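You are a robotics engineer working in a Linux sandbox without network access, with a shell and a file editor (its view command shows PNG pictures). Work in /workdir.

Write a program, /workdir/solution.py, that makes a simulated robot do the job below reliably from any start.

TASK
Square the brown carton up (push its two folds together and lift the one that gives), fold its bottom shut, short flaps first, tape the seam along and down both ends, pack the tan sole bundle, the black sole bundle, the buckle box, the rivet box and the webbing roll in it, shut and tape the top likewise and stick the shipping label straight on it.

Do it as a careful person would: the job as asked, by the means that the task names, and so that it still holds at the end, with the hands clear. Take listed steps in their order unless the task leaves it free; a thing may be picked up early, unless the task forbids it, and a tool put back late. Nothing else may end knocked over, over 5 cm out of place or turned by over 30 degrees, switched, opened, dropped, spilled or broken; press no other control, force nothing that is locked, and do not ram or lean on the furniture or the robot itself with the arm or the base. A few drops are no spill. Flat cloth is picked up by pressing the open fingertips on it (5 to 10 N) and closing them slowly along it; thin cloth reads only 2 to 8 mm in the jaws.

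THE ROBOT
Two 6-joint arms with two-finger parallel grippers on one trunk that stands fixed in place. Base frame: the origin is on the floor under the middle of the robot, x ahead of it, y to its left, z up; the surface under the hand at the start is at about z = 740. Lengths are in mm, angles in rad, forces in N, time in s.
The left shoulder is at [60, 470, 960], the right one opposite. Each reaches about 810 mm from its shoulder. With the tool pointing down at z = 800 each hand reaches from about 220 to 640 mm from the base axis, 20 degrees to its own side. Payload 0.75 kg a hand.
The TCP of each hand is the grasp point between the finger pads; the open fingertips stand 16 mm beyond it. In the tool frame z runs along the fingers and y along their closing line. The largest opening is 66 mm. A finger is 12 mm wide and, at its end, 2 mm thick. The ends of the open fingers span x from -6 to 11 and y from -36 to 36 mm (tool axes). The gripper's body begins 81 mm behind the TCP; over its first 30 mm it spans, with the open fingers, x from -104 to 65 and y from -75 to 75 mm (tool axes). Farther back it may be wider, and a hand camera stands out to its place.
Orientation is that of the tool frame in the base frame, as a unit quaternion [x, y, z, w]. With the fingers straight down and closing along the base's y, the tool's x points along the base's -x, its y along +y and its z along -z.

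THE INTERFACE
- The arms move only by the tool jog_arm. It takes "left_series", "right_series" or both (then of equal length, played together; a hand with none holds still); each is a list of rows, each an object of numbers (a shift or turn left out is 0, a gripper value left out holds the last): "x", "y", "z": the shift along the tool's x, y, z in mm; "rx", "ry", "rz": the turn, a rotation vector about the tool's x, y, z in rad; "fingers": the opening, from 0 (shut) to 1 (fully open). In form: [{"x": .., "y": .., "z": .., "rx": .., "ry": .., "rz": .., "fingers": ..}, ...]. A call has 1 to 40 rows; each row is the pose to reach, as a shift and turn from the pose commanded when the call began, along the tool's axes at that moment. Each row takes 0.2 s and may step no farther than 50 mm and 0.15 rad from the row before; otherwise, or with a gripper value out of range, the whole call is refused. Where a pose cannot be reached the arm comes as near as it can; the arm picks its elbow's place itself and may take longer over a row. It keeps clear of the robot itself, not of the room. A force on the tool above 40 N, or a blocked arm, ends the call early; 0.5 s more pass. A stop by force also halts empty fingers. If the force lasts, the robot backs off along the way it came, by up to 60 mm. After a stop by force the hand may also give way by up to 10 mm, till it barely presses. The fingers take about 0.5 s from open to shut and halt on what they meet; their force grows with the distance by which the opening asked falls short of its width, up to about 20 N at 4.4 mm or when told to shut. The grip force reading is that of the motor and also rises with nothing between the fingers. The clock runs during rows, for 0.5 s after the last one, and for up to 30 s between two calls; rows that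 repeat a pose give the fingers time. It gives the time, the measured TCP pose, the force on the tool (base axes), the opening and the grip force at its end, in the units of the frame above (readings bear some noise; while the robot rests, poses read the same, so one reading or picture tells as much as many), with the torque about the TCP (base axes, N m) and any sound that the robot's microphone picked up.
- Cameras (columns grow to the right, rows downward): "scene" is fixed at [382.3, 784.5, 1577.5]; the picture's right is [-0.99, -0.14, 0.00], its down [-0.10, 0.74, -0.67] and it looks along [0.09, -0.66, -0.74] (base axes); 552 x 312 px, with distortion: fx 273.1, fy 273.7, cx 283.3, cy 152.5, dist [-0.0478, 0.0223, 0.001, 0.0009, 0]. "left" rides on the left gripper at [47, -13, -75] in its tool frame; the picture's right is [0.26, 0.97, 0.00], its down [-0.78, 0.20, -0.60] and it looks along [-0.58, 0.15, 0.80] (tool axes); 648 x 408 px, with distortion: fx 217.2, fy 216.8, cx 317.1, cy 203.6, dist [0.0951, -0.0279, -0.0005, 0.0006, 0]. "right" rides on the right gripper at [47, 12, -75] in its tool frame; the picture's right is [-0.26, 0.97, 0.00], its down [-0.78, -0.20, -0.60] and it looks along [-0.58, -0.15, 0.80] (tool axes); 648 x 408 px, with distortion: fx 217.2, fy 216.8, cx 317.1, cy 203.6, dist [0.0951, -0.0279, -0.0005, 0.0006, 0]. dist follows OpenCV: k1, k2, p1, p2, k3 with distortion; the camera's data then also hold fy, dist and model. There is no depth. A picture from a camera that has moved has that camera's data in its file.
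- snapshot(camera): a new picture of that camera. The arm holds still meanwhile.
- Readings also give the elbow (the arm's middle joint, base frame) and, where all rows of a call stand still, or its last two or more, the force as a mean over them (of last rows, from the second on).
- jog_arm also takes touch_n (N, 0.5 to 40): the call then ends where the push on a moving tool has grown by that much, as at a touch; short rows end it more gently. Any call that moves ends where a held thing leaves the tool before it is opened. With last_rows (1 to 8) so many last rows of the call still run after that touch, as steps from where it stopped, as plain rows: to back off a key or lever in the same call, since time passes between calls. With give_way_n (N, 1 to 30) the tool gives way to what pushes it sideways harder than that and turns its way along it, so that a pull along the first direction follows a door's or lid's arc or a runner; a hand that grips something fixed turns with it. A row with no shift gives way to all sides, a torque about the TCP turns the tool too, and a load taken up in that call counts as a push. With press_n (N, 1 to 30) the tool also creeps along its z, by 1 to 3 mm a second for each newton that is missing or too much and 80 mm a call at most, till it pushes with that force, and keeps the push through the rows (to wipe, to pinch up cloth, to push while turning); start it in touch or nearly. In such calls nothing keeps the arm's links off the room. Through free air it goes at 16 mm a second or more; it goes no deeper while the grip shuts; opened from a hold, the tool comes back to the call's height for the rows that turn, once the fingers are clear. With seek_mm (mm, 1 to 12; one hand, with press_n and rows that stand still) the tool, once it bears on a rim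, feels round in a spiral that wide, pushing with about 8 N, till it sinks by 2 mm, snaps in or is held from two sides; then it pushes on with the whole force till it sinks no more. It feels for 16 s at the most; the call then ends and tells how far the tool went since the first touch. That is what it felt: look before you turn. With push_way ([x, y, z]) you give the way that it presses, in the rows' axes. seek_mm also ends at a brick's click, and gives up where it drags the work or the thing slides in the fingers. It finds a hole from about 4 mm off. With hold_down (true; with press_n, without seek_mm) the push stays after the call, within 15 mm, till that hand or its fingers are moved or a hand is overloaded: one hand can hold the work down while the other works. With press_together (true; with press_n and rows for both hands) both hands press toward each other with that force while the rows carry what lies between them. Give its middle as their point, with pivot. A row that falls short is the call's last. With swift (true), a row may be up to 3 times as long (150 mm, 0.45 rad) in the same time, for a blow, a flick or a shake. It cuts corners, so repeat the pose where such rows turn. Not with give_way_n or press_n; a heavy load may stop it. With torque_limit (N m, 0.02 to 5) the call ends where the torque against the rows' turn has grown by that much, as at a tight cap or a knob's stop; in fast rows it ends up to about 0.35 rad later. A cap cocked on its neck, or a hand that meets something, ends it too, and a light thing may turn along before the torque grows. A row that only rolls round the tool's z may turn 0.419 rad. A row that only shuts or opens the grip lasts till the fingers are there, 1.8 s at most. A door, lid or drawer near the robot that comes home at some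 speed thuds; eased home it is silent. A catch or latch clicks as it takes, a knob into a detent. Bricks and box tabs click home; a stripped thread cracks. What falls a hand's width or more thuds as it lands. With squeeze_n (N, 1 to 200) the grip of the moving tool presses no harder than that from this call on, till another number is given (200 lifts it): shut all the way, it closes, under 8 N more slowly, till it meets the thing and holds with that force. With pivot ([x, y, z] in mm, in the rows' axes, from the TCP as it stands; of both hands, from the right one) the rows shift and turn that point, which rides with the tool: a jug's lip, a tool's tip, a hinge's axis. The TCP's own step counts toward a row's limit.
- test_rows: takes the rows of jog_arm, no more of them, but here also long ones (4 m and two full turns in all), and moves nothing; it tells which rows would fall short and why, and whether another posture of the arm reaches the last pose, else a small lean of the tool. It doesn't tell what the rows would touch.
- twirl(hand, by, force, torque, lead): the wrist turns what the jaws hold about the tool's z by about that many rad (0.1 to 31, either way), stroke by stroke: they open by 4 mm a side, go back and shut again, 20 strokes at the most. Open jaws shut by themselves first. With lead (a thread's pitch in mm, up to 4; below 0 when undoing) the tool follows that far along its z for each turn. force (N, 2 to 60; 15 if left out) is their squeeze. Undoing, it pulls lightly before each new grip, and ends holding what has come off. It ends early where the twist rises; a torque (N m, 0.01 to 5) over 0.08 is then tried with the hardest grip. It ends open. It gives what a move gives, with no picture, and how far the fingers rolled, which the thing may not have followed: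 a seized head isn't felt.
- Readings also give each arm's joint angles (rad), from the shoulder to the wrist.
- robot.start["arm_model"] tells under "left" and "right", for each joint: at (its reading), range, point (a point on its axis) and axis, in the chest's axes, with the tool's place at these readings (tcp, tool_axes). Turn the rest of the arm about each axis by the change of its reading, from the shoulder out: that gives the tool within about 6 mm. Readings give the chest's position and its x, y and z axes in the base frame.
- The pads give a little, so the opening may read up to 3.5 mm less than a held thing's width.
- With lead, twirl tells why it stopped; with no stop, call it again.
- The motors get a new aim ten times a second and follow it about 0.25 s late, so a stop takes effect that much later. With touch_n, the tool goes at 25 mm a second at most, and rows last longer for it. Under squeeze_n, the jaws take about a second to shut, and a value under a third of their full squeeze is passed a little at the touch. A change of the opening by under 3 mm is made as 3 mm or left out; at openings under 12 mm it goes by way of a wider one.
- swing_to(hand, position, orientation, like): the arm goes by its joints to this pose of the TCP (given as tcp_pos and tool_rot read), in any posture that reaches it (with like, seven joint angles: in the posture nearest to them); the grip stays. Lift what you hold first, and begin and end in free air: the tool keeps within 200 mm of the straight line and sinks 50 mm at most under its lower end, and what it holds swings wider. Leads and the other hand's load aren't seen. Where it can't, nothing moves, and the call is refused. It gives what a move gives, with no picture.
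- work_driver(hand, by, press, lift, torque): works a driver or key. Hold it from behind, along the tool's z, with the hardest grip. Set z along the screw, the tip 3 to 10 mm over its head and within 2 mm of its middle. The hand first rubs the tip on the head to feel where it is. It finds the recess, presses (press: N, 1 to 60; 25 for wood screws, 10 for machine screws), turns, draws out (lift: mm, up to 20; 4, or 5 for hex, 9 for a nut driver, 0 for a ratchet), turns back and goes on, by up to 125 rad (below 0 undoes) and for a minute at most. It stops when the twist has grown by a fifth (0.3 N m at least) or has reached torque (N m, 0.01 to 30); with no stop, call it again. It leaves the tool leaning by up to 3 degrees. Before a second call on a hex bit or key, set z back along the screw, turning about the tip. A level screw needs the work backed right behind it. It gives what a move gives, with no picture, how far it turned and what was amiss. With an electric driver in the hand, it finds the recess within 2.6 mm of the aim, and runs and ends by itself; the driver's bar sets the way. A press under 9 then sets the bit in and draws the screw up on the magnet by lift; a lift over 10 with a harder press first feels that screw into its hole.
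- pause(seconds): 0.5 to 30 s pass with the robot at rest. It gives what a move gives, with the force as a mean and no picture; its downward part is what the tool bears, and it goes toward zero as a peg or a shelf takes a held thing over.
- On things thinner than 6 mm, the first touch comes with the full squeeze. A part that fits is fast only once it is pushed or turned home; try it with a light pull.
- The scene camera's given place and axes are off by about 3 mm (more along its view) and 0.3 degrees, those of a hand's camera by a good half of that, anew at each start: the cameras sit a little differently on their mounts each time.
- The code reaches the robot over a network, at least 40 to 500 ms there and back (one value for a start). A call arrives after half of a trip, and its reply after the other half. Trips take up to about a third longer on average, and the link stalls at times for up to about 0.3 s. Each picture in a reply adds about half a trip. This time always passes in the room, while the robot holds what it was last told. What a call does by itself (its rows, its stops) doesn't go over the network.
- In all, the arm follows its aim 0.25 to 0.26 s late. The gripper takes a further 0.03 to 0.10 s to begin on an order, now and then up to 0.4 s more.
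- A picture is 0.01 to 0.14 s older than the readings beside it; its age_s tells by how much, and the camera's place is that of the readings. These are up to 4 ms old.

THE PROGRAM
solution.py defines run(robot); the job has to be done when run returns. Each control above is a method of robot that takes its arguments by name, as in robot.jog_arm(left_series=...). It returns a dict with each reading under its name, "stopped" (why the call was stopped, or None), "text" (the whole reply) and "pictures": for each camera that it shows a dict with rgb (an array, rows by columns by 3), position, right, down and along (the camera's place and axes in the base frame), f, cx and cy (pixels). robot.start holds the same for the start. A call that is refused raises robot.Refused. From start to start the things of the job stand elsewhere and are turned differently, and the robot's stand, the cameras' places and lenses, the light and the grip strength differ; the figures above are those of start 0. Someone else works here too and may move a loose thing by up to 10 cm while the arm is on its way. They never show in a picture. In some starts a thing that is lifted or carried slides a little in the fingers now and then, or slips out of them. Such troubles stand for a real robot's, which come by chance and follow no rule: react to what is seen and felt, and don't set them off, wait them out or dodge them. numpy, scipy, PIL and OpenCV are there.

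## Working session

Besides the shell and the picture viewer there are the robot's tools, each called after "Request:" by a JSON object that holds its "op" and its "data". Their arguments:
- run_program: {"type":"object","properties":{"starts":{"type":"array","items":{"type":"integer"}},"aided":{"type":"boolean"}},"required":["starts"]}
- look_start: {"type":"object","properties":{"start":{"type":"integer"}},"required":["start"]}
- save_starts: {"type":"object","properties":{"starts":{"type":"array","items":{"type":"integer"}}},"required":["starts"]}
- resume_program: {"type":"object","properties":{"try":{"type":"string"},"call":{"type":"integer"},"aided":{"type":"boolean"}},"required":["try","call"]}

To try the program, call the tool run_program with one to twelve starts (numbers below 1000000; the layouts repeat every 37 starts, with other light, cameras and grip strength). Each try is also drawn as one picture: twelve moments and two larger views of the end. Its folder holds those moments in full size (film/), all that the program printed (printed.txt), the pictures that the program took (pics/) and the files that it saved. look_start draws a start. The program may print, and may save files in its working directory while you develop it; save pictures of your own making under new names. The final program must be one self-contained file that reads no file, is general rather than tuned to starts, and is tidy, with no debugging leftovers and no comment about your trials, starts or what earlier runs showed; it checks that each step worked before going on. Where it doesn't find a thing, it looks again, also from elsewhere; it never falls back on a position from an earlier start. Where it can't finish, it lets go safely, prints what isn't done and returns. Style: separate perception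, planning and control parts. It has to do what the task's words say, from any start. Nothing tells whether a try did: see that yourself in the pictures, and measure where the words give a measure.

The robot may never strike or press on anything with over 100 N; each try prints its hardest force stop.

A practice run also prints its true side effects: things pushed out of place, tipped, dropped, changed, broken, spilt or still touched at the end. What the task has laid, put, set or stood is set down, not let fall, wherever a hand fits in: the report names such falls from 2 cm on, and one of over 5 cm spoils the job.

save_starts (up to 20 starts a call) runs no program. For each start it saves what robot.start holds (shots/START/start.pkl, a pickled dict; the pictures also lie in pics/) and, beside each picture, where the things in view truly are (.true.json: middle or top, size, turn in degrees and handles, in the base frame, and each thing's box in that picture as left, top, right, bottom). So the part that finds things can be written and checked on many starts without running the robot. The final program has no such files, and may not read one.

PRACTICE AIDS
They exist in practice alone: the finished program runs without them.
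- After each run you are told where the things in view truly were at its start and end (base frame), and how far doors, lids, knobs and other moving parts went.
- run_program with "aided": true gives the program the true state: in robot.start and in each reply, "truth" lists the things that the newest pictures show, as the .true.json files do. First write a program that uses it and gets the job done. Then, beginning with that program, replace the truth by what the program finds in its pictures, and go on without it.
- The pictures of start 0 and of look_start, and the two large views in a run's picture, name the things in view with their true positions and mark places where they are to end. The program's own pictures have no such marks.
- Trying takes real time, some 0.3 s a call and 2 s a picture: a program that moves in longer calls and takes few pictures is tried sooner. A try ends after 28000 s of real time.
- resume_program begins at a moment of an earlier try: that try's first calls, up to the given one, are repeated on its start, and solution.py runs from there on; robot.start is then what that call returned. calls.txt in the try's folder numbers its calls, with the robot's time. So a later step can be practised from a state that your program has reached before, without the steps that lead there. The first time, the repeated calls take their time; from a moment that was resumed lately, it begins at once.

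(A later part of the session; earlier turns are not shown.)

```bash
cd /workdir && sed -n 330,856p src/job.py
```

```text
    rig.settle(name)
    rig.go(name, [pose(pointing, *stage)[0] for stage in arc[:-3]], speed=60)
    rig.go(name, [pose(pointing, *stage)[0] for stage in arc[-3:]], speed=60, push={name: 10 * pose(pointing, *arc[-1])[1]})
    rig.wait(2.5)
    rig.go(name, [pose(pointing, *stage)[0] for stage in ((105, 32), (80, 32), (50, 32))], speed=90, push=NO_PUSH)
    release(rig, holder)
    bench.carton = carton.changed({name: 73.0}, shear=88.0)


def fold_long_flaps(rig, goal):
    """Hold the short flaps down, fold the long ones over them, and take the carton by them to another place."""
    bench, carton = rig.bench, rig.bench.carton
    way = [carried(carton, goal, share) for share in np.linspace(0, 1, 7)[1:]]
    first, grips, wedging = plan_long_flaps(bench, way)
    second, angles = OTHER[first], {side: grips[side][1] for side in SIDE}

    def rolled(side, angle=None, stage=carton, lift=0.0):
        return shift(z=lift) @ on_flap(stage, LONG_FLAP[side], grips[side][0], angle)

    def roll(side, start, end, stage=carton):
        rig.go(side, [rolled(side, angle, stage) for angle in np.linspace(start, end, int(abs(end - start) / 15) + 2)[1:]], speed=60)

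    make_way(rig, second, rolled(first))
    pinch(rig, first, rolled(first))
    over = min(45, angles[first])
    if wedging:
        rig.travel(second, wedge(carton, *wedging, 60), 56)
        rig.go(second, wedge(carton, *wedging, 32), free=True)
        rig.settle(second)
        rig.go(second, wedge(carton, *wedging, -18), speed=40)
        roll(first, carton.flaps[LONG_FLAP[first]], over)
        rig.go(second, wedge(carton, *wedging, 70), speed=100, fingers=40)
    roll(first, over, angles[first])
    bench.carton = carton.changed({LONG_FLAP[first]: angles[first], 'left': 85, 'right': 85})
    pinch(rig, second, rolled(second), 44)
    roll(second, carton.flaps[LONG_FLAP[second]], angles[second])
    rig.set_down = {side: rolled(side, angles[side]) for side in SIDE}
    rig.move(**{side: rolled(side, angles[side], lift=10) for side in SIDE}, speed=40,
             push=dict.fromkeys(SIDE, (0, 0, 0.5 if carton.legs else 3.0)))
    rig.move(**{side: [rolled(side, angles[side], stage, 10) for stage in way] for side in SIDE}, speed=100)
    rig.set_down, bench.carton = {}, goal.changed({'front': 37, 'back': 37, 'left': 85, 'right': 85})
    rig.move(**{side: rolled(side, angles[side], goal) for side in SIDE}, speed=40, push=NO_PUSH)
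    halfway = max(40, angles[second])
    roll(second, angles[second], halfway, goal)
    for side, angle in ((first, angles[first]), (second, halfway)):
        furthest, letting_go = grips[side][2:]
        roll(side, angle, furthest, goal)
        rig.wait(2)
        roll(side, furthest, letting_go, goal)
        release(rig, side, opening=22, back=40)


def flip(rig, goals, force=8.0):
    """Take the carton between the hands by two opposite corners, roll it half a turn and stand it on its taped bottom."""
    bench, carton = rig.bench, rig.bench.carton
    plans = []
    for goal in goals:
        plans.append((goal, *plan_flip(bench, carton, goal)))
        if plans[-1][-1] > 0.35:
            break
    goal, stages, hands, comfort = max(plans, key=lambda plan: plan[-1])
    expect(comfort > 0, 'the hands have no room to turn the carton over')
    start, end = stages[0][0], stages[-1][0]

    def both(stages, off=0.0):
        return {side: [flipping(carton, stage, hands[side], off) for stage in stages] for side in SIDE}

    def pushes(stage):
        return {side: -SIDE[side] * force * stage[0][:3, 0] + vec(0, 0, 0.6) for side in SIDE}

    approach(rig, {side: poses[0] for side, poses in both(stages[:1], 30).items()}, 66)
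    rig.move(**both(stages[:1]), speed=40)
    rig.move(**both(stages[:1]), push=pushes(stages[0]))
    expect(abs((rig.arms['left'].lag - rig.arms['right'].lag) @ start[:3, 0]) < 18, 'the hands have missed the corners')
    for k in (2, 4, 6, 8):
        rig.set_down = both(stages[k - 1::-1] if k < 6 else stages[k - 1:])
        bench.carton = carton if k < 6 else goal
        rig.move(**both(stages[k - 1:k + 1]), speed=100, push=pushes(stages[k]))
    rig.set_down = both(stages[-1:])
    rig.move(**both([(shift(z=12) @ end, 180)]), speed=80)
    rig.set_down = {}
    rig.move(**both([(shift(z=-2) @ end, 180)]), speed=25)
    rig.move(**both(stages[-1:], 30), speed=60, push=NO_PUSH)


def pick_up(rig, side, name, choose_grip, opening, squeeze):
    bench, arm = rig.bench, rig.arms[side]
    cant, grip = home_in(rig, side, name, choose_grip, opening)
    origin = bench.taken.get(name, bench.places[name])
    (T, *way_up), way_back = ([lying @ cant @ grip, *lifting_way(bench, name, lying @ cant, grip)] for lying in (bench.places[name], origin))
    rig.go(side, shift(z=30) @ T, speed=60, free=True)
    rig.settle(side)
    rig.go(side, T, speed=60, free=True)
    expect(np.linalg.norm(arm.lag) < 9 and arm.force[2] < 14, f'the fingers have landed on the {name}')
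    rig.grip(squeeze, **{side: 0})
    expect(17 < arm.width < (27 if name == 'gun' else 62), f'the fingers have missed the {name}')
    arm.carry(name, inv(grip), way_back)
    bench.taken[name] = origin
    del bench.places[name]
    rig.go(side, way_up, speed=60)


def check_gun(rig):
    """See with the right camera how the gun sits in the left hand."""
    arm = rig.arms['left']
    expect(arm.width > 15, 'the gun has slipped from the fingers')
    for way in ((300, 15, 118), (330, 20, 95)):
        look_from(rig, 'right', place(arm.pose @ arm.held, (-130, 45, 0)), *way)
        seen = gun_in_hand([rig.look('right')], arm.pose @ arm.held)
        if seen is not None:
            if np.any(np.abs((inv(seen) @ arm.pose @ arm.held)[:3, 3]) > (5, 5, 12)):
                arm.held = inv(arm.pose) @ seen
            return
    expect(rig.again, 'the gun has twisted in the fingers')


def put_back(rig, side):
    """Lay the gun, or one of the goods, down where it was first taken from."""
    arm = rig.arms[side]
    T, *way_up = arm.way_up
    rig.travel(side, way_up[-1])
    rig.settle(side)
    rig.go(side, [*way_up[:0:-1], shift(z=8) @ T], speed=60)
    rig.go(side, shift(z=-3) @ T, speed=20)
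    rig.bench.places[arm.holds] = rig.bench.taken.pop(arm.holds)
    arm.carry()
    rig.go(side, T, rows=2)
    rig.grip(**{side: min(66, arm.width + 24)})
    rig.go(side, shift(z=50) @ T, speed=80)


def put_in(rig):
    """Lower what the right hand holds into the carton until it bears on something, and let it go."""
    bench, arm, name = rig.bench, rig.arms['right'], rig.arms['right'].holds
    above, *way, put = packing_way(bench, name, inv(arm.held))
    rig.travel('right', above)
    rig.settle('right')
    confirm(rig, 'right')
    rig.go('right', way[0], speed=100, free=True)
    for T in (between(*way, 0.5), way[1], put):
        rig.go('right', T, speed=40)
        if arm.lag[2] > 8:
            break
    expect(arm.width > 15, f'the {name} has slipped from the fingers')
    arm.carry()
    rig.grip(right=min(66, arm.width + 14))
    rig.go('right', [T @ shift(z=-25), above], free=True)


def is_packed(rig, name):
    """Look into the carton for one of the goods, and note it if it is there."""
    bench = rig.bench
    for way in (None, *FROM_ABOVE[:2]):
        if way:
            look_from(rig, 'right', bench.carton.rim[:3, 3], *way)
        if lies_in(rig.look('right'), bench.carton, name):
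            bench.packed[name] = inv(bench.carton.rim) @ slot(bench.carton, name)
            return True
    return False


def hold_down(rig, T, force=17.0):
    """Lean on the carton's top with the right fingertips, so that it does not slide."""
    rig.set_down = {'right': [shift(z=8) @ T, shift(z=60) @ T]}
    rig.go('right', shift(z=12) @ T, speed=40)
    rig.go('right', T, speed=30)
    rig.go('right', T, push={'right': (0, 0, -force)})


def lift_off(rig, ways=((0, -30, 50),)):
    """Take the right hand off the carton and on by one of some shifts in the rim's frame."""
    T, rig.set_down = rig.arms['right'].goal, {}
    rig.go('right', shift(z=8) @ T, speed=40, push=NO_PUSH)
    ends = [shift(*rig.bench.carton.rim[:3, :3] @ way) @ T for way in ways]
    rig.go('right', choose('right', ends, lambda end: [end], [], 0, what='draw back'))


def steady(rig, T):
    """Bring the shut right hand in from the side and hold the carton down with it."""
    rig.travel('right', shift(*rig.bench.carton.rim[:3, :3] @ (0, -30, 50)) @ T, 0)
    hold_down(rig, T)


class Taping:
    """Runs the gun up the right end, along the seam and down the left end while the right hand holds the carton.

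    The tape rips audibly as it comes off the roll and snaps as it is cut."""

    WALL, TOP = LENGTH / 2 + CARD + ROLLER, ROLLER + 2.5

    def __init__(self, rig):
        self.rig, self.bench, self.rim = rig, rig.bench, rig.bench.carton.rim

    def at(self, along, height, lean):
        return self.rim @ gun_at(along, height, lean) @ inv(self.rig.arms['left'].held)

    def lag(self):
        """How far the roller is from where it was sent, in the rim's frame."""
        arm = self.rig.arms['left']
        return ((arm.pose - arm.goal) @ arm.held)[:3, 3] @ self.rim[:3, :3]

    def roll(self, stations, speed, forward=0.0, up=0.0):
        """Take the roller through (along, height, lean) with a push; returns what was heard."""
        self.rig.go('left', [self.at(*station) for station in stations], speed=speed,
                    push={'left': self.rim[:3, :3] @ (forward, 0, up)})
        return self.rig.reply['text']

    def press_on_end(self, along, height, lean, forward, up=0.0):
        """Set the roller on an end wall and go on until tape comes off; returns how far along that was."""
        self.roll([(along, height, lean)], 20)
        for along in along + np.sign(forward) * vec(0, 4, 8):
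            if 'rip' in self.roll([(along, height, lean)], 20, forward, up):
                break
        return along

    def shut_flaps(self):
        ahead = holding_shut(self.bench)
        self.rig.travel('right', shift(z=70) @ ahead, 66)
        self.rig.settle('right')
        confirm(self.rig, 'right')
        hold_down(self.rig, ahead)
        expect(self.rig.arms['right'].lag[2] < 14, 'the long flaps do not go down')
        self.bench.carton = self.bench.carton.changed(dict.fromkeys(WALLS, 90.0))

    def up(self):
        self.rig.travel('left', self.at(-150, -43, 0))
        self.rig.go('left', self.at(-138, -43, 0), speed=40, free=True)
        self.rig.settle('left')
        wall = self.press_on_end(-self.WALL, -43, 0, 9)
        self.roll([(wall, -20, 0)], 30, 9, 2)
        self.roll([(wall, 2, 0)], 30, 6, 2)
        self.roll([(-121, 12, 2), (-112, 18, 4)], 25, 2)
        for along in (-96, -84):
            self.roll([(along, 19, 5)], 30)
            self.roll([(along, self.TOP, 5)], 25, 0, -9)
            self.roll([(-70, self.TOP, 5)], 30, 0, -10)
            if self.lag()[0] > -18:
                return
            self.roll([(-108, 24, 5)], 40)
        raise Trouble('the roller does not get over the edge')

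    def along(self):
        passing = [box for along in (-75, -20, 40) for box in boxes_of('gun', self.rim @ gun_at(along, 14, 8))]
        beside = choose('right', steadying(self.bench.carton), lambda T: [T], self.bench.obstacles() + passing, 0, 20, 'hold the carton')
        lift_off(self.rig, ((10, -120, 25), (-15, -120, 20), (-40, -115, 15)))
        steady(self.rig, beside)
        self.roll([(0, self.TOP, 10), (90, self.TOP, 35)], 50, 0, -9)
        self.roll([(108, self.TOP, 60)], 30, 0, -8)

    def down(self):
        self.roll([(120, 11, 74)], 25, 0, -5)
        for wall in self.WALL + vec(0, 10, 20):
            self.roll([(wall + 8, 6, 77), (wall + 8, -12, 77)], 30)
            if self.lag()[2] < 12:
                break
        wall = self.press_on_end(wall, -12, 77, -10, -2)
        self.roll([(wall, -36, 77)], 15, -10, -2)
        low = -38 - np.clip(self.lag()[2], 0, 12)
        self.roll([(wall, low, 77)], 15, -10, -2)
        self.roll([(wall, low, 50)], 40, -5)
        for lean in (42, 37, 32, 27):
            wall += np.clip(self.lag()[0] + 9, -10, 0)
            if 'snap' in self.roll([(wall + 0.4 * (44 - lean), low - 1, lean)], 25, -6):
                break
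        self.roll([(self.WALL + 32, low - 1, lean)], 40)

    def run(self):
        for stage in (self.shut_flaps, self.up, self.along, self.down):
            stage()
        lift_off(self.rig)


def peel_label(rig):
    """Pinch the label's loose end and draw it off its feeder."""
    bench, arm = rig.bench, rig.arms['left']
    seen = None
    if 'label' in bench.places:
        look_from(rig, 'left', bench.places['label'][:3, 3], 190, 70, 180)
        seen = refine([rig.look('left')], 'label', bench.places.pop('label'))
    if seen is None:
        look_for(rig, 'label')
    bench.feeder = E = bench.places.setdefault('label', seen)
    rig.travel('left', E @ LABEL_GRIP @ shift(z=-45), 24)
    rig.settle('left')
    rig.go('left', E @ LABEL_GRIP, speed=40, free=True)
    rig.settle('left')
    rig.grip(left=0)
    arm.carry('label', inv(LABEL_GRIP) @ shift(-44) @ ry(24) @ shift(44))
    del bench.places['label']
    rig.go('left', [E @ shift(back, 0, up) @ LABEL_GRIP for back, up in ((-15, 4), (-35, 12), (-55, 30), (-70, 55), (-70, 100))],
           speed=30)


def lay_label(rig):
    """Set the hanging label's free end on the carton's top, lay the rest down after it and slip the fingers out."""
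    carton, arm = rig.bench.carton, rig.arms['left']
    rig.travel('left', label_at(carton, -25, 115, 20))
    rig.go('left', label_at(carton, -25, 100, 20), free=True)
    rig.settle('left')
    confirm(rig, 'right')
    rig.go('left', [label_at(carton, *station) for station in ((-25, 78, 20), (-37, 60, 20), (-48, 38, 20), (-54, 22, 22), (-56, 12, 24))],
           speed=30)
    arm.carry()
    rig.go('left', label_at(carton, -56, 17, 24), fingers=14, rows=4)
    rig.go('left', label_at(carton, -76, 17, 24), speed=20)
    rig.go('left', label_at(carton, -100, 30, 24), speed=30)


def wipe_label(rig, label, force=5.0):
    """Stroke the label down with the shut fingertips, from its middle towards its ends, while the carton is held."""
    lanes = [[(0, across), (way * 52, across)] for across in (0, 15, -15, 30, -30) for way in (1, -1)]

    def pose(pointing, spot, off=0.0):
        return touching(pointing, place(label, (*spot, 0)), vec(0, 0, -1), off)

    beside = choose('right', steadying(rig.bench.carton), lambda T: [T], rig.bench.obstacles(), 0, 20, 'hold the carton')
    pointing = choose('left', pointings((0, 15, 30)), lambda pointing: [pose(pointing, lane[1], 12) for lane in lanes[-4:]],
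                      rig.bench.obstacles() + hand_boxes(beside, 16), 0, what='wipe the label')
    make_way(rig, 'left', beside)
    steady(rig, beside)
    rig.travel('left', pose(pointing, (0, 0), 25), 0)
    rig.go('left', pose(pointing, (0, 0)), speed=30)
    rig.go('left', pose(pointing, (0, 0)), push={'left': (0, 0, -force)})
    rig.go('left', [pose(pointing, spot) for lane in lanes for spot in (*lane, lane[0])], speed=70)
    rig.go('left', pose(pointing, lanes[-1][0], 30), speed=60, push=NO_PUSH)
    lift_off(rig)


# ======================================================================
# The job.  Each step begins with a look, so that it can be taken up again after trouble.
# ======================================================================

def square_up(rig):
    bench = rig.bench
    tube = inspect(rig) if rig.again else bench.carton
    if isinstance(tube, Tube) and tube.shear < 40:
        for _ in range(4):
            goal = opening_place(bench, tube)
            if tube.shear > 8 or tube.near(goal, 18, 8) and hook_room(bench, tube) > min(5, hook_room(bench, goal) - 4):
                break
            shift_flat(rig, goal)
            tube = inspect(rig)
        open_tube(rig)
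        expect(inspect(rig).shear > 35, 'the tube has fallen flat again')
    if isinstance(bench.carton, Tube):
        stand_carton(rig, folding_place(bench, Carton(0, 0, 0, 80)))
        expect(not isinstance(inspect(rig), Tube), 'the carton has not been stood up')


def put_in_place(rig, spot, suits=lambda carton: True):
    """See to it that the open carton stands at a place."""
    for _ in range(2):
        if not (inspect(rig).near(spot, 12, 6) and suits(rig.bench.carton)):
            stand_carton(rig, spot)


def longs_folded(carton):
    """Whether the long flaps lean in far enough to keep the short ones down."""
    least, most = sorted(carton.flaps[name] for name in LONG)
    return least > 10 and most > 28


def take_to_taping(rig):
    """See to it that the long flaps are folded and the carton stands where the gun can follow its seam."""
    for last in (False, False, True):
        carton = inspect(rig)
        goal = taping_place(rig.bench, carton)
        if longs_folded(carton) and carton.near(goal, 25, 8) and gun_reaches(carton):
            return
        expect(not last, 'the long flaps do not stay folded')
        fold_long_flaps(rig, goal)


def fold_shut(rig):
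    bench = rig.bench
    if max(inspect(rig).flaps[name] for name in LONG) < 25 and not bench.packed:
        put_in_place(rig, folding_place(bench, bench.carton))
    for name in SHORT:
        flaps = inspect(rig).flaps
        if flaps[name] < 50:
            if rig.again or not all(-14 < flaps[long] < (3 if bench.packed else 9) for long in LONG):
                bend(rig, (20, -15), -4, 4, width=54)
                if inspect(rig).legs:
                    put_in_place(rig, folding_place(bench, bench.carton))
            rig.again = False
            fold_short_flap(rig, name)
            expect(inspect(rig).flaps[name] > 50, f'the {name} short flap has sprung back')
    take_to_taping(rig)


def bare_spots(rig):
    """How many places along the seam and down its ends show no tape, and how many show some."""
    carton = inspect(rig)
    contrasts = tape_contrasts(rig.bench.views, carton)
    return np.sum(contrasts < 0.09), np.sum(contrasts > 0.2)


def is_shut(rig):
    return min(inspect(rig).flaps[name] for name in LONG) > 75 and bare_spots(rig)[1] > 1


def tape_seam(rig):
    bench = rig.bench
    for _ in range(2):
        if not is_shut(rig):
            bench.carton = bench.carton.changed({name: min(bench.carton.flaps[name], 52) for name in LONG})
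            take_to_taping(rig)
            if min(inspect(rig).flaps[name] for name in LONG) < 47:
                bend(rig, (92,), 51, 7, (35, -35))
            expect(gun_reaches(inspect(rig)), 'the carton has turned out of reach of the gun')
        elif not bare_spots(rig)[0]:
            return
        if not rig.arms['left'].holds:
            pick_up(rig, 'left', 'gun', lambda: (np.eye(4), GUN_GRIP), 46, 200)
        check_gun(rig)
        Taping(rig).run()
        put_back(rig, 'left')
    expect(is_shut(rig), 'the tape does not hold the seam')
    if bare_spots(rig)[0]:
        print('Not done: the tape seems to leave a part of a seam bare')


def turn_over(rig):
    carton = inspect(rig)
    if carton.legs:
        spot = packing_place(rig.bench)
        flip(rig, [spot] + [free_place(rig.bench, spot, (x, -45, yaw)) for yaw in (90, 102, 114) for x in (380, 420)])
        expect(not inspect(rig).legs, 'the carton has not been turned over')


def open_wide(rig):
    put_in_place(rig, packing_place(rig.bench), partial(packing_room, rig.bench))
    if max(inspect(rig).flaps[name] for name in LONG) > -32:
        bend(rig, (-80,), -41, 6, width=36)
        expect(max(inspect(rig).flaps[name] for name in LONG) < -28, 'the long flaps have sprung back')


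def pack(rig, name):
    bench = rig.bench

    def choose_grip():
        return packing_grip(bench, name, bench.carton)[0]

    if rig.again:
        inspect(rig)
    if name in bench.places and not choose_grip():
        open_wide(rig)
    rig.travel('left', home('left'))
    if not rig.arms['right'].holds:
        if name in bench.taken and name not in bench.places and is_packed(rig, name):
            return
        pick_up(rig, 'right', name, choose_grip, 66, 12)
    put_in(rig)
    expect(is_packed(rig, name), f'the {name} is not to be seen in the carton')


def label_on_top(rig):
    """The label's pose on the carton's top, or None."""
    carton = inspect(rig)
    return refine(rig.bench.views, 'label', carton.rim @ shift(-5, LABEL_ACROSS - 2, CARD / 2), (16, 10, 6, 3))


def stick_label(rig):
    label = label_on_top(rig)
    if label is None:
        if not rig.arms['left'].holds:
            peel_label(rig)
        lay_label(rig)
        label = label_on_top(rig)
    expect(label is not None, 'the label is not on the carton')
    wipe_label(rig, label)
    label = label_on_top(rig)
    if label is None or abs(wrap(heading(label) - rig.bench.carton.yaw, 180)) > 6:
        print('Not done: the label does not seem to be straight')


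def clear_hands(rig):
    for side in SIDE:
        rig.travel(side, home(side))


def recover(rig):
    """After trouble: set down what the hands hold, but for the label, and draw them back."""
    way_down, rig.set_down = rig.set_down, {}
    with suppress(Trouble):
        if len(way_down) < 2:
            rig.move(**{side: arm.goal for side, arm in rig.arms.items()}, push={side: (0, 0, 0) for side in SIDE if side not in way_down})
        if way_down:
            rig.move(**way_down, speed=60, push=NO_PUSH if len(way_down) == 1 else None)
    for side, arm in reversed(rig.arms.items()):
        with suppress(Trouble):
            if arm.holds not in (None, 'label'):
                rig.wait(1.5)
                if arm.width > 12:
                    put_back(rig, side)
                    continue
                arm.carry()
            if not arm.holds:
                release(rig, side, opening=min(66, arm.width + 16))


STEPS = [('finding the things', survey), ('squaring the carton up', square_up), ('folding the bottom shut', fold_shut),
         ('taping the bottom', tape_seam), ('turning the carton over', turn_over), ('opening the top wide', open_wide),
         *[(f'packing the {name}', partial(pack, name=name)) for name in GOODS],
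         ('shutting the top', fold_shut), ('taping the top', tape_seam), ('sticking the label on', stick_label)]


def carry_out(rig, step, tries=4):
    for attempt in range(tries):
        try:
            rig.again = attempt > 0
            step(rig)
            return True
        except Trouble as trouble:
            print(f'Trouble: {trouble}')
            recover(rig)
    return False


def run(robot):
    rig = Rig(robot)
    for done, (_, step) in enumerate(STEPS):
        if not carry_out(rig, step):
            print('Not done:', ', '.join(what for what, _ in STEPS[done:]))
            break
    if rig.bench:
        carry_out(rig, clear_hands)
```

```bash
cd /workdir && cat src/plan.py | head -c 29500
```

```text
# ======================================================================
# Planning: clearances and hand poses
# ======================================================================

def skin(solid, spacing):
    """Points on the edges and diagonals of a convex solid."""
    pairs = [(a, b) for a in range(len(solid)) for b in range(a)]
    return np.concatenate([np.linspace(solid[a], solid[b], int(np.linalg.norm(solid[a] - solid[b]) / spacing) + 2)
                           for a, b in pairs])


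FINGER_SKIN = thinned(skin(finger_solids(np.eye(4), 0)[0], 4.0), 5.0)
BODY_SKIN = thinned(np.concatenate([skin(solid, 9.0) for solid in hand_solids(np.eye(4), 0)[2:]]), 10.0)


def hand_points(T, width, tips=0.0):
    """Points all over a hand, leaving out the last `tips` mm of the fingers."""
    finger = FINGER_SKIN[FINGER_SKIN[:, 2] <= TIP - tips] + vec(0, width / 2, 0)
    return place(T, np.concatenate([finger, finger * vec(1, -1, 1), BODY_SKIN]))


def gap(points, boxes, enough=60.0):
    """The least distance from some points to some boxes, up to `enough`; below zero inside."""
    low, high, least = points.min(axis=0) - enough, points.max(axis=0) + enough, enough
    for box in boxes:
        if np.all(box.max(axis=0) > low) and np.all(box.min(axis=0) < high):
            edges = box[[4, 2, 1]] - box[0]
            size = np.sqrt((edges ** 2).sum(axis=1))
            beyond = np.abs((edges / size[:, None]) @ (points - box.mean(axis=0)).T) - size[:, None] / 2
            least = min(least, (np.sqrt((np.maximum(beyond, 0) ** 2).sum(axis=0)) + np.minimum(beyond.max(axis=0), 0)).min())
    return least


def hand_boxes(T, width):
    """Boxes that enclose a hand."""
    return hand_solids(T, width)[2:] + [block(T, (-12, -width / 2 - 10, -15), (16, width / 2 + 10, TIP)),
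                                        block(T, (-16, -width / 2 - 28, -80), (30, width / 2 + 28, -15))]


def ease(side, poses, obstacles, width, tips=0.0, beat=0.0):
    """How comfortably an arm takes these poses in turn: 1 with room to spare, below 0 not at all.

    `obstacles` is a list of boxes, or one such list for each pose.  The search ends once it cannot beat `beat`."""
    least, q = 1.0, None
    for T in poses:
        found = inverse(side, T)
        if not found:
            return -np.inf
        q = found[0] if q is None else q + wrap(found[0] - q, 2 * np.pi)
        stretch = np.linalg.norm(T[:3, 3] - HAND * T[:3, 2] - shoulder(side))
        least = min(least, (REACH - stretch) / 20, joint_margin(q) / 0.25 - 0.2, q[4] / 0.25 - 0.3)
    for k, T in enumerate(poses):
        if least > beat:
            boxes = obstacles[k] if obstacles and isinstance(obstacles[0], list) else obstacles
            least = min(least, gap(hand_points(T, width, tips), boxes, 12) / 12)
    return least


def best_of(side, options, poses_of, obstacles, width, tips=0.0):
    """The first option whose poses are comfortable, or else the most comfortable one, and its comfort."""
    best, most = None, 0.0
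    for option in options:
        comfort = ease(side, poses_of(option), obstacles, width, tips, most)
        if comfort > most:
            best, most = option, comfort
        if most >= 1:
            break
    return best, most


def choose(side, options, poses_of, obstacles, width, tips=0.0, what='do that'):
    best, _ = best_of(side, options, poses_of, obstacles, width, tips)
    expect(best is not None, f'the {side} hand has no room to {what}')
    return best


def choose_hand(options, poses_of, obstacles, width, what):
    """The hand that is more comfortable with one of its options, and that option."""
    found = {side: best_of(side, options[side], poses_of, obstacles, width) for side in options}
    side = max(found, key=lambda side: found[side][1])
    expect(found[side][0] is not None, f'neither hand has room to {what}')
    return side, found[side][0]


def best_pair(shares, poses_of, obstacles, widths, tips=0.0):
    """An option for each hand such that they also keep clear of each other, and their comfort.

    Each of `shares` gives both hands a list of options; `obstacles` is a list of boxes for each pose."""
    best, most = None, 0.0
    for options, first in ((options, first) for options in shares for first in SIDE):
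        one, comfort = best_of(first, options[first], poses_of, obstacles, widths[first], tips)
        if comfort > most:
            both = [boxes + hand_boxes(T, widths[first] + 16) for boxes, T in zip(obstacles, poses_of(one))]
            two, other = best_of(OTHER[first], options[OTHER[first]], poses_of, both, widths[OTHER[first]], tips)
            if min(comfort, other) > most:
                best, most = {first: one, OTHER[first]: two}, min(comfort, other)
        if most >= 0.9:
            break
    return best, most


def choose_both(shares, poses_of, obstacles, widths, tips=0.0, what='do that'):
    best, _ = best_pair(shares, poses_of, obstacles, widths, tips)
    expect(best is not None, f'the hands have no room to {what}')
    return best


FOREARM_SKIN = thinned(skin(block(np.eye(4), (-32, -48, 0), (32, 48, FOREARM + 30)), 20.0), 25.0)


def home(side):
    """A pose high above the hand's own board, out of the other one's way."""
    return tool((330, 380 * SIDE[side], 1050), (0.1, 0, -1), (-1, 0, 0))


def straight(side, q, T):
    """Joint angles that take the hand straight from q to a pose, or None."""
    start, way = forward(side, q), [q]
    count = int(np.linalg.norm(T[:3, 3] - start[:3, 3]) / 15) + 1
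    for k in range(1, count + 1):
        after = nearest_posture(side, between(start, T, k / count), way[-1])
        if after is None or joint_margin(after) < 0.05 or np.abs(after - way[-1]).max() > 0.4:
            return None
        way.append(after)
    return way


# Straight ways out of a tight place: back along the fingers, up, and towards the shoulder.
EXITS = ((0, 0, 0), (0, 45, 0), (45, 0, 0), (0, 100, 0), (100, 0, 0), (50, 100, 0), (0, 70, 70), (0, 170, 0), (0, 170, 90),
         (0, 20, 110), (0, 260, 60))


def route(side, start, end, shapes, obstacles, resting, room=24.0, swerves=(0,)):
    """Joint angles along a clear way between two postures: a straight way out, and the rest.

    `shapes` are the points that ride with the tool at the start and at the end; a detour leads past the pose `resting`."""
    def clearance(q, shape):
        _, fore, _, hand = chain(side, q)
        return min(gap(place(hand, shape), obstacles, room), gap(place(fore, FOREARM_SKIN), obstacles, room))

    def exits(q, shape):
        T, least = forward(side, q), min(clearance(q, shape), 12) - 3
        inward = unit((shoulder(side) - T[:3, 3]) * (1, 1, 0))
        ways = [straight(side, q, shift(*(place(rz(swerve), inward) * near + vec(0, 0, up))) @ T @ shift(z=-back))
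                for back, up, near in EXITS for swerve in (swerves if near else (0,))]
        ways = [(way, clearance(way[-1], either)) for way in ways if way and all(clearance(q, shape) >= least for q in way[::2])]
        return [(way, margin) for way, margin in ways if margin >= least]

    def sweep(a, b):
        return np.abs(a - b) @ vec(450, 450, 400, 150, 220, 90)

    def clear(a, b, at_a, at_b):
        length = sweep(a, b)
        shares = np.linspace(0, 1, int(length / 25) + 2)
        return all(clearance(a + (b - a) * s, either) >= min(room, at_a + 0.1 * s * length, at_b + 0.1 * (1 - s) * length) - 3
                   for s in shares[np.argsort(np.arange(len(shares)) % 4, kind='stable')])

    def cost(plan):
        out, via, back, at_a, at_b = plan
        stops = [start, out[-1], *via, back[-1], end]
        return sum(map(sweep, stops, stops[1:])) + 25 * (2 * room - at_a - at_b)

    if clearance(end, shapes[1]) < 0:
        raise Trouble(f'the {side} hand has no room at {np.round(forward(side, end)[:3, 3])}')
    either = thinned(np.concatenate(shapes), 12.0)
    vias = [[]] + [inverse(side, T)[:1] for T in (resting, shift(-40, -SIDE[side] * 130, 90) @ resting)]
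    outs, backs, tried = exits(start, shapes[0]), exits(end, shapes[1]), {}
    plans = [(out, via, back, at_a, at_b) for out, at_a in outs for back, at_b in backs for via in vias]
    for out, via, back, at_a, at_b in sorted(plans, key=cost):
        stops, margins = [out[-1], *via, back[-1]], [at_a, *[room] * len(via), at_b]
        for leg in zip(stops, stops[1:], margins, margins[1:]):
            key = np.r_[leg[0], leg[1]].tobytes()
            tried[key] = tried[key] if key in tried else clear(*leg)
            if not tried[key]:
                break
        else:
            across = [q for a, b in zip(stops, stops[1:]) for q in np.linspace(a, b, int(sweep(a, b) / 15) + 2)[1:]]
            return out, out[-1:] + across + back[-2::-1]
    if len(swerves) == 1:
        return route(side, start, end, shapes, obstacles, resting, 16.0, (0, 45, -45, 90, -90))
    raise Trouble(f'the {side} hand finds no clear way to {np.round(forward(side, end)[:3, 3])}')


def leaning(side, x, y, z, tilt, towards, yaw):
    """A pose of the left hand, or its mirror image for the right one; at yaw 0 the camera is on the robot's side."""
    s = SIDE[side]
    return tool((x, s * y, z), (sin(tilt) * cos(towards), s * sin(tilt) * sin(towards), -cos(tilt)), (-cos(yaw), -s * sin(yaw), 0))


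def lookout(side, target, distance, elevation, azimuth, obstacles, load=()):
    """A pose whose camera sees a target over the fingers from about that way; the azimuth is mirrored for the right hand."""
    s = SIDE[side]
    sight = inv(tool((47, -13 * s, -75), (-0.32, 0.08 * s, 1), (1, 0, 0), 0))
    options = [tool(target + distance * way, -way, -vec(cos(roll), s * sin(roll), 0), 0) @ sight
               for up, aside in ((0, 0), (0, 20), (0, -20), (12, 0), (12, 40), (-12, 20), (12, -40), (25, 60), (-25, 60))
               for way in [vec(cos(elevation + up) * cos(azimuth + aside), s * cos(elevation + up) * sin(azimuth + aside),
                               sin(elevation + up))]
               for roll in (0, 45, -45, 90, -90, 135, -135)]
    options = [T for T in options if not load or gap(place(T, np.concatenate([skin(box, 30.0) for box in load])), obstacles) > 25]
    return choose(side, options, lambda T: [T, T @ shift(z=25)], obstacles, 66, what='look from')


DOWN = tool((0, 0, 0), (0, 0, -1), (-1, 0, 0))


def pointings(tilts):
    """Ways to point the fingers down, the more upright ones first, as poses with the fingertips at the origin."""
    return [rz(towards) @ ry(-tilt) @ rz(roll) @ DOWN
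            for tilt in tilts for towards in range(0, 360, 30) for roll in range(0, 360, 45)]


def touching(pointing, point, normal, off=0.0, finger=0.0):
    """A pointing, moved so that the fingertip at the tool's y = `finger` stands `off` before a point of a surface.

    The normal points into the surface."""
    corners = place(pointing, [(x, finger + y, TIP) for x in (-6, 11) for y in ((0, 2 * np.sign(finger)) if finger else (-2, 2))])
    depth = corners @ normal
    leading = np.average(corners, axis=0, weights=np.exp(depth / 2))
    return shift(*(point - leading - normal * (depth.max() - leading @ normal + off))) @ pointing


def pressing(carton, name, angle, pointing, way=1, along=0.0, radius=60.0, off=0.0, width=0.0):
    """A hand that pushes on a flap's outer face (way 1) or inner face (-1), and the direction of that push.

    A shut hand pushes with its fingertips, an open one straddles the flap and pushes with one pad."""
    F, T = carton.crease(name) @ ry(angle), rz(carton.yaw) @ pointing
    normal, point = way * F[:3, 0], place(F, (-way * CARD / 2, along, radius))
    if not width:
        return touching(T, point, normal, off), normal
    sign = way * np.sign(T[:3, 1] @ carton.crease(name)[:3, 0])
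    T, facing = touching(T, point, normal, 0, -sign * width / 2), sign * T[:3, 1]
    past_edge = (place(T, (0, -sign * width / 2, TIP)) - point - (FLAP - radius) * F[:3, 2]) @ facing
    return shift(*(-facing * max(past_edge, 0) - normal * off)) @ T, normal


def astride(tilts=(30, 45, 15), rolls=(0, 15, -15, 30, -30)):
    """Pointings that close across the seam and lean along it."""
    return [rx(roll) @ ry(way * tilt) @ tool((0, 0, 0), (0, 0, -1), (camera, 0, 0))
            for roll in rolls for tilt in tilts for way in (1, -1) for camera in (1, -1)]


DIAGONAL = np.degrees(np.arctan2(WIDTH + 2 * CARD, LENGTH + 2 * CARD))


def straddle(side, shear, tilt, camera, swivel, off=0.0):
    """An open hand with a pad on either side of an upright corner, in a frame whose x runs along the carton's diagonal."""
    corner = (LENGTH / 2 + CARD + WIDTH / 2 * cos(shear), WIDTH / 2 + CARD, 0)
    wall = 2 * (DIAGONAL + swivel)
    return (rz(90 + 90 * SIDE[side] - DIAGONAL) @ shift(*np.negative(corner)) @ rz(DIAGONAL + swivel)
            @ shift(33 * sin(wall) - off - max(11 * camera * sin(tilt), -6 * camera * sin(tilt)), 33 * cos(wall))
            @ ry(tilt) @ tool((0, 0, 0), (1, 0, 0), (0, 0, camera)))


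def flipping(carton, stage, option, off=0.0):
    """A hand on its corner while the carton's diagonal has a pose and the carton is rolled about it."""
    (diagonal, roll), (side, way, camera, tilts, swivel) = stage, option
    return diagonal @ rx(way * roll) @ straddle(side, carton.shear, np.interp(roll, (0, 180), tilts), camera, swivel, off)


def plan_flip(bench, carton, goal):
    """The stages of turning the carton over, an option for each hand, and their comfort."""
    start = carton.rim @ shift(z=-63) @ rz(DIAGONAL)
    end = level(goal.x, goal.y, goal.yaw - DIAGONAL, TABLE_Z + 63 + CARD / 2)
    high = [level(*A[:2, 3], heading(A), 935) for A in (start, end)]
    stages = ([(between(start, high[0], share, 0), 0) for share in (0, 0.5)]
              + [(between(*high, k ** 2 / 36, 0), 30 * k) for k in range(7)]
              + [(between(high[1], end, share, 0), 180) for share in (0.25, 0.5, 1)])
    body = [place(inv(start), plate) for plate in carton.solids()]
    shares = [{side: [(side, way, camera, tilts, swivel) for swivel in (0, -8, 8) for camera in (1, -1)
                      for tilts in ((25, -35), (15, -40), (35, -40), (35, -30))] for side in SIDE} for way in (1, -1)]
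    obstacles = [bench.obstacles('carton') + [place(A @ rx(roll), plate) for plate in body] * (roll % 180 == 0)
                 for A, roll in stages]
    return stages, *best_pair(shares, lambda option: [flipping(carton, stage, option, 18) for stage in stages], obstacles,
                              dict.fromkeys(SIDE, 66))


def hook(side, point, tilt, swivel=0.0, lean=0.0, width=66.0):
    """In the carton's frame: the hand whose outer finger lays its pad's edge against the fold on that side."""
    s = SIDE[side]
    T = rx(-s * lean) @ rz(s * swivel) @ tool((0, 0, 0), (0, -s * sin(tilt), -cos(tilt)), (-1, 0, 0))
    return shift(*point) @ T @ shift(y=-s * width / 2)


def edge_hook(side, flat, turn, along, lean, off=0.0):
    """A hook on one of the flat carton's edges: a fold at turn 0, the flaps' ends at 90."""
    T = ry(lean) @ hook(side, (0, 0, 0), 11)
    lowest = place(T, [(x, SIDE[side] * 33, TIP) for x in (-6, 11)])[:, 2].min()
    half = FLAT_SIZE[turn % 180 == 0] / 2
    height = 7 if turn % 180 == 0 and SIDE[side] * cos(turn) < 0 else 2.5
    return flat.frame @ shift(y=-WIDTH / 2) @ rz(turn) @ shift(along, SIDE[side] * (half + off), height - lowest) @ T


def opening_stage(C, shear, heights, slide, back_off=-1.5):
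    """Both hooks for a tube opened to `shear`, slid to the right by `slide` times its shrinking, and the diagonal."""
    y = -slide * WIDTH * (1 - cos(shear))
    swivel, lean = np.interp(shear, (10, 16), (0, -90)), np.interp(shear, (12, 40, 90), (0, 5, 50))
    left = hook('left', (-10, y + LENGTH / 2 + CARD * sin(shear) - 6 * sin(swivel) * cos(lean) + back_off,
                         heights[0] + 4 * sin(lean)), 15, swivel, lean)
    right = hook('right', (-10, y - LENGTH / 2 - WIDTH * cos(shear) - back_off,
                           heights[1] + WIDTH * (sin(shear) - sin(2)) - np.interp(shear, (20, 70), (0, 10))),
                 np.interp(shear, (20, 70), (15, 25)))
    return C @ left, C @ right, C[:3, :3] @ unit((0, LENGTH + WIDTH * cos(shear), -WIDTH * sin(shear)))


def notch(C, shear, lean):
    """The right hook in the fold that it has lifted; it may lean along that fold to reach further."""
    lean = np.interp(shear, (82, 100), (0, lean))
    return (C @ shift(-10, -LENGTH / 2 - WIDTH * cos(shear), CARD + WIDTH * sin(shear) + 7 * sin(lean)) @ ry(-lean)
            @ hook('right', (0, 0, 0), np.interp(shear, (96, 134), (20, 35))))


def towards_end(carton, name, end):
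    """The sign of the way along a flap's crease that leads to the named wall."""
    return np.sign(place(inv(carton.crease(name)), carton.crease(end)[:3, 3])[1])


def flap_grips(carton, name, end, along, radius, tilts):
    """Poses, in a long flap's own frame, that pinch it towards one end and lean that way."""
    way = towards_end(carton, name, end)
    return [tool((0, way * along, radius), (0, -way * sin(tilt), -cos(tilt)), (0, way * camera, 0))
            for tilt in tilts for camera in (1, -1)]


def on_flap(carton, name, grip, angle=None):
    """The hand's pose for a grip on a flap that stands at an angle, or as it is."""
    return carton.crease(name) @ ry(carton.flaps[name] if angle is None else angle) @ grip


def wedge(carton, across, tilt, camera, height):
    """An open hand in the gap between the short flaps, closing along the seam."""
    return carton.rim @ shift(0, across, height) @ rx(-tilt) @ tool((0, 0, 0), (0, 0, -1), (0, camera, 0))


LONG_FLAP = {'left': 'back', 'right': 'front'}

# A flap springs back by about 30 degrees.  Let go anywhere else than near its rest, it would shove the carton away.
FOLDS = {'left': ((70.0, 46.0), (50.0, 40.0)), 'right': ((63.0, 36.0), (50.0, 24.0))}


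def long_flap_grip(bench, way, side, carryings):
    """A grip for carrying the carton along a way by a long flap, and its comfort.

    With the grip come the flap's angles: while carrying, at the furthest afterwards, and on letting go."""
    carton, goal, name = bench.carton, way[-1], LONG_FLAP[side]
    folded = goal.changed(dict.fromkeys(LONG, 37.0)).solids((name, *SHORT))

    def poses(option):
        grip, carrying, furthest, letting_go = option
        return ([on_flap(carton, name, grip) @ shift(z=-55)]
                + [on_flap(carton, name, grip, angle) for angle in np.linspace(carton.flaps[name], carrying, 5)]
                + [on_flap(stage, name, grip, carrying) for stage in way]
                + [on_flap(goal, name, grip, angle) for angle in np.linspace((carrying, furthest), (furthest, letting_go), 6).T.flat]
                + [on_flap(goal, name, grip, letting_go) @ shift(z=-40)])

    for fold, carrying in product(FOLDS[side], carryings):
        options = [(grip, max(carrying, carton.flaps[name]), *fold) for grip in flap_grips(carton, name, side, 76, 46, (55, 50, 45, 60, 40, 35))
                   if gap(hand_points(on_flap(goal, name, grip, fold[0]), 2), folded) > 1]
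        option, comfort = best_of(side, options, poses, bench.obstacles('carton'), 30)
        if comfort > 0.15:
            break
    return option, comfort


def plan_long_flaps(bench, way):
    """How to fold the long flaps and carry the carton by them along a way.

    Gives the hand that begins, both grips, and how the other hand holds the short flaps down meanwhile."""
    carton = bench.carton

    def plan(first):
        carryings = {'left': (48, 38, 30), 'right': (60,) if first == 'right' else (40, 15)}
        found = {side: long_flap_grip(bench, way, side, carryings[side]) for side in SIDE}
        grips, comfort = {side: found[side][0] for side in SIDE}, min(found[side][1] for side in SIDE)
        if not comfort or carton.flaps[LONG_FLAP[first]] > 25:
            return (first, grips, None), 2 * comfort
        over = min(45, grips[first][1])
        boxes = (bench.obstacles(*SHORT) + carton.changed({LONG_FLAP[first]: over}).solids(SHORT)
                 + hand_boxes(on_flap(carton, LONG_FLAP[first], grips[first][0], over), 0))
        wedging, room = best_of(OTHER[first], [(SIDE[first] * across, tilt, camera) for tilt in (0, 7, 14, 21)
                                               for across in (12, 0, 24, -12, -24) for camera in (1, -1)],
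                                lambda option: [wedge(carton, *option, height) for height in (-12, 40, 70)], boxes, 56)
        return (first, grips, wedging), min(comfort, room)

    best, comfort = max(map(plan, SIDE), key=lambda found: found[1])
    expect(comfort > 0, 'the hands have no room to fold the long flaps')
    return best


def carried(start, goal, share):
    """The carton part of the way to another place, turning about its middle."""
    x, y, _ = start.middle + share * (goal.middle - start.middle)
    return start.placed(x, y, start.yaw + share * wrap(goal.yaw - start.yaw))


def sliding_way(bench, goal):
    """Stages of the flat carton on its way to a place, and whether its right end has to be lifted over the things beside it."""
    def room(stage, side):
        outline = skin(block(stage.frame @ shift(y=-WIDTH / 2), (*np.divide(FLAT_SIZE, -2), 0), (*np.divide(FLAT_SIZE, 2), 0)), 15.0)
        return gap(outline, [board_solid(side, bench.boards[side], (-60, 60))])

    def centred(stage):
        asides = (0, 4, -4, 8, -8, 12, -12, 18, -18)
        return max((stage.changed(y=stage.y + aside) for aside in asides), key=lambda there: min(8, *(room(there, side) for side in SIDE)))

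    def kept_right(stage):
        return stage if room(stage, 'left') > 8 else kept_right(stage.changed(y=stage.y - 4))

    direct = [carried(bench.carton, goal, share) for share in np.linspace(0, 1, 9)[1:-1]]
    way = list(map(centred, direct))
    lifted = min(room(stage, side) for stage in way for side in SIDE) < -6
    return [bench.carton, *(map(kept_right, direct) if lifted else way), goal], lifted


def free_place(bench, carton, spot, room=8.0, least_x=0.0):
    """The carton as near to a spot (x, y, yaw) as the table's edge and the other things allow."""
    others = [board_solid(side, T, (-60, 60)) for side, T in bench.boards.items()] + bench.things(*bench.packed)
    shape = np.concatenate([skin(plate, 25.0) for plate in carton.placed(0, 0, spot[2]).solids()])
    shape = thinned(shape[shape[:, 2] < LABEL_Z], 10.0)
    least_x = max(least_x, bench.edge[0, 3] + (110 if isinstance(carton, Tube) else 66))
    spots = sorted(patch(spot, 130, 5.0).reshape(-1, 2), key=lambda place: np.hypot(*(place - spot[:2])))
    for least in (room, room - 4, room - 8):
        for x, y in spots:
            if x > least_x and gap(shape + (x, y, 0), others) > least:
                return carton.placed(x, y, spot[2])
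    raise Trouble('there is no room for the carton on the table')


def hook_room(bench, flat):
    """How much room the things on the boards leave for the hooks at both folds of the flat carton."""
    hooks = opening_stage(flat.frame, flat.shear, (2, 8.5), 0, 0)[:2]
    return min(gap(hand_points(T, 66), bench.things()) for T in hooks)


def opening_place(bench, flat):
    """Where the flat carton is to be shifted next on its way to a place where it can be opened and taken up."""
    if abs(flat.yaw) > 25:
        return free_place(bench, flat, (400, flat.middle[1], np.sign(flat.yaw) * max(12, abs(flat.yaw) - 60)), 2)
    middle = np.mean([T[1, 3] for T in bench.boards.values()])
    return max((free_place(bench, flat, (455, middle + aside, 0), 2) for aside in range(-45, 20, 8)),
               key=lambda there: min(hook_room(bench, there), 16) - abs(there.middle[1] - flat.middle[1]) / 50)


def folding_place(bench, carton):
    """A place where one of the hands reaches well over the carton's middle."""
    there = free_place(bench, carton, (380, -45, 88))
    return there if there.y < -15 else free_place(bench, carton, (380, 45, 88))


def taping_place(bench, carton):
    """A place where the left hand can take the gun along the whole seam, and has room to take it up beside the carton."""
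    y = np.clip(bench.boards['left'][1, 3] - 325, -40, -18)
    return free_place(bench, carton.changed(dict.fromkeys(WALLS, 60.0)), (385, y, 46 + y / 10), least_x=378)


ROLLER = 12.0
GUN_GRIP = tool((-172, 33, -12), (sin(35), 0, -cos(35)), (1, 0, 0))


def lifting_way(bench, name, lying, grip):
    """The hand's way up with a thing.

    Lying flat in the air the gun would twist in the fingers, so it is raised on its nose and then carried upright."""
    if name != 'gun':
        return [shift(z=48) @ lying @ grip]

    upright = level(420, bench.carton.y + 310, 45, 900) @ gun_at(0, 0, 0) @ grip

    def way(turn, about):
        raised = [lying @ shift(184 * cos(pitch) - 172 - pitch / 2, 33, -29) @ shift(-about) @ rz(turn * min(1, pitch / 21))
                  @ shift(about) @ ry(pitch) @ shift(-12, -33, 29) @ grip for pitch in range(0, 57, 7)]
        return raised + [frame(between(raised[-1], upright, 0.25)[:3, :3], raised[-1][:3, 3] + (-20, 15, 100)), upright]

    gun = place(inv(grip), np.concatenate([skin(box, 15.0) for box in boxes_of('gun', np.eye(4))]))
    others = bench.things('gun') + bench.carton.solids()
    ways = [way(turn, about) for turn in (20, 35, 0, -6, 50) for about in (60, 0, 120, 184)]
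    return choose('left', [way for way in ways if min(gap(place(T, gun), others) for T in way[2:]) > 5],
                  lambda way: way[1:], others, 22, what='raise the gun')


def gun_at(along, height, lean):
    """In the rim's frame: the gun with its roller there and its handle leaning forward."""
    return shift(along, 0, height) @ ry(lean) @ frame(np.column_stack([(0, 0, -1), (-1, 0, 0), (0, 1, 0)]), 0)


def gun_reaches(carton):
    """Whether the left arm can take the gun to both ends of the seam, the near one without meeting the robot's own stand."""
    ways = [gun_at(*station) for station in ((-150, -43, 0), (108, 14, 60), (134, 6, 77), (126, -36, 77))]
    return (carton.legs or carton.x > 365) and ease('left', [carton.rim @ T @ GUN_GRIP for T in ways], [], 22) > 0.1


def holding_shut(bench):
    """The open right hand with a fingertip on each long flap, its arm clear of the gun's way up the right end."""
    rim = bench.carton.rim
    passing = [box for station in ((-150, -43, 0), (-120, 12, 2), (-70, 14, 5)) for box in boxes_of('gun', rim @ gun_at(*station))]

    def room(T):
        forearm = place(chain('right', posture('right', T))[1], FOREARM_SKIN)
        return min(gap(forearm, passing, 12), gap(hand_points(T, 66), passing) + 9)

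    poses = [rim @ shift(along, 28 - 33 * cos(turn), 5) @ rz(turn) @ tool((0, 0, 0), (sin(tilt), 0, -cos(tilt)), (1, 0, 0))
             for along in (70, 60, 50) for tilt in (42, 47, 52) for turn in (42, 47, 52)]
    poses = [T for T in poses if ease('right', [shift(z=70) @ T, T], bench.obstacles('carton'), 66) > 0.15]
    expect(poses, 'the right hand has no room to hold the flaps down')
    return max(poses, key=room)


def steadying(carton):
    """Ways for the right hand to lean on the front flap, clear of the seam."""
    return [carton.rim @ tool((-20, -62, 3), (sin(25), sin(35), -cos(42)), (1, 0, 0)) @ rz(turn) for turn in (0, 180, 90, -90)]


GRIP_DEPTH = 13.0

# The soles lie crosswise at the ends and the boxes between them, which leaves room to bend the short flaps well in.
# Along and across the seam, height above the floor, height of letting go, and rolls of the hand to choose from.
SLOTS = {'tan sole bundle': (61, 0, 0, 0, (16, 19, 13)), 'black sole bundle': (-58, 0, 0, 0, (-16, -19, -13, -10)),
         'buckle box': (0, -34, 0, 6, (0,)), 'rivet box': (0, 42, 0, 8, (0,)), 'webbing roll': (0, -20, 36, 1, (0,))}


def slot(carton, name):
    along, across, height, _, _ = SLOTS[name]
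    return level(carton.x, carton.y, carton.yaw, TABLE_Z + 2 * CARD) @ level(along, across, -90, height)


def way_in(carton, name, grip, turn, roll, pitch):
    """The hand's way down into the carton with one of the goods, which it holds with `grip` in that thing's frame."""
    (length, width, _), goal = GOODS[name], slot(carton, name)
    lift = max(SLOTS[name][3], abs(sin(roll)) * width / 2 + abs(sin(pitch)) * length / 2)
    put = shift(z=lift) @ goal @ rx(roll) @ ry(pitch) @ rz(-turn) @ grip
    inward = shift(*(carton.rim[:3, 3] - goal[:3, 3]) * (0.2, 0.2, 0))
    return [inward @ shift(z=140) @ put, inward @ shift(z=55) @ put, shift(z=15) @ put, put]


def attitudes(name):
    """The turns, rolls and pitches with which one of the goods may be set down."""
    length, width, _ = GOODS[name]
    return [(turn, roll, pitch) for pitch in (0, 12, 22)[:3 if length < 100 else 1] for roll in SLOTS[name][4]
            for turn in ((0, 180) if length > width else range(0, 360, 30))]


def packing_grip(bench, name, carton):
    """How to take one of the goods with room both where it lies and in the carton, and the comfort of that.

    The way is told by how the jaws will cant the thing, and by the grip in the thing's frame."""
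    def poses(option):
        attitude, cant, grip = option
        take = bench.places[name] @ cant @ grip
        return [take, shift(z=50) @ take, *way_in(carton, name, grip, *attitude)[2::-1]]

    options = [(attitude, shift(z=20 * abs(sin(cant))) @ rx(cant),
                rz(attitude[0]) @ shift(off_middle, 0, GOODS[name][2] - GRIP_DEPTH) @ ry(-lean) @ DOWN)
               f
```

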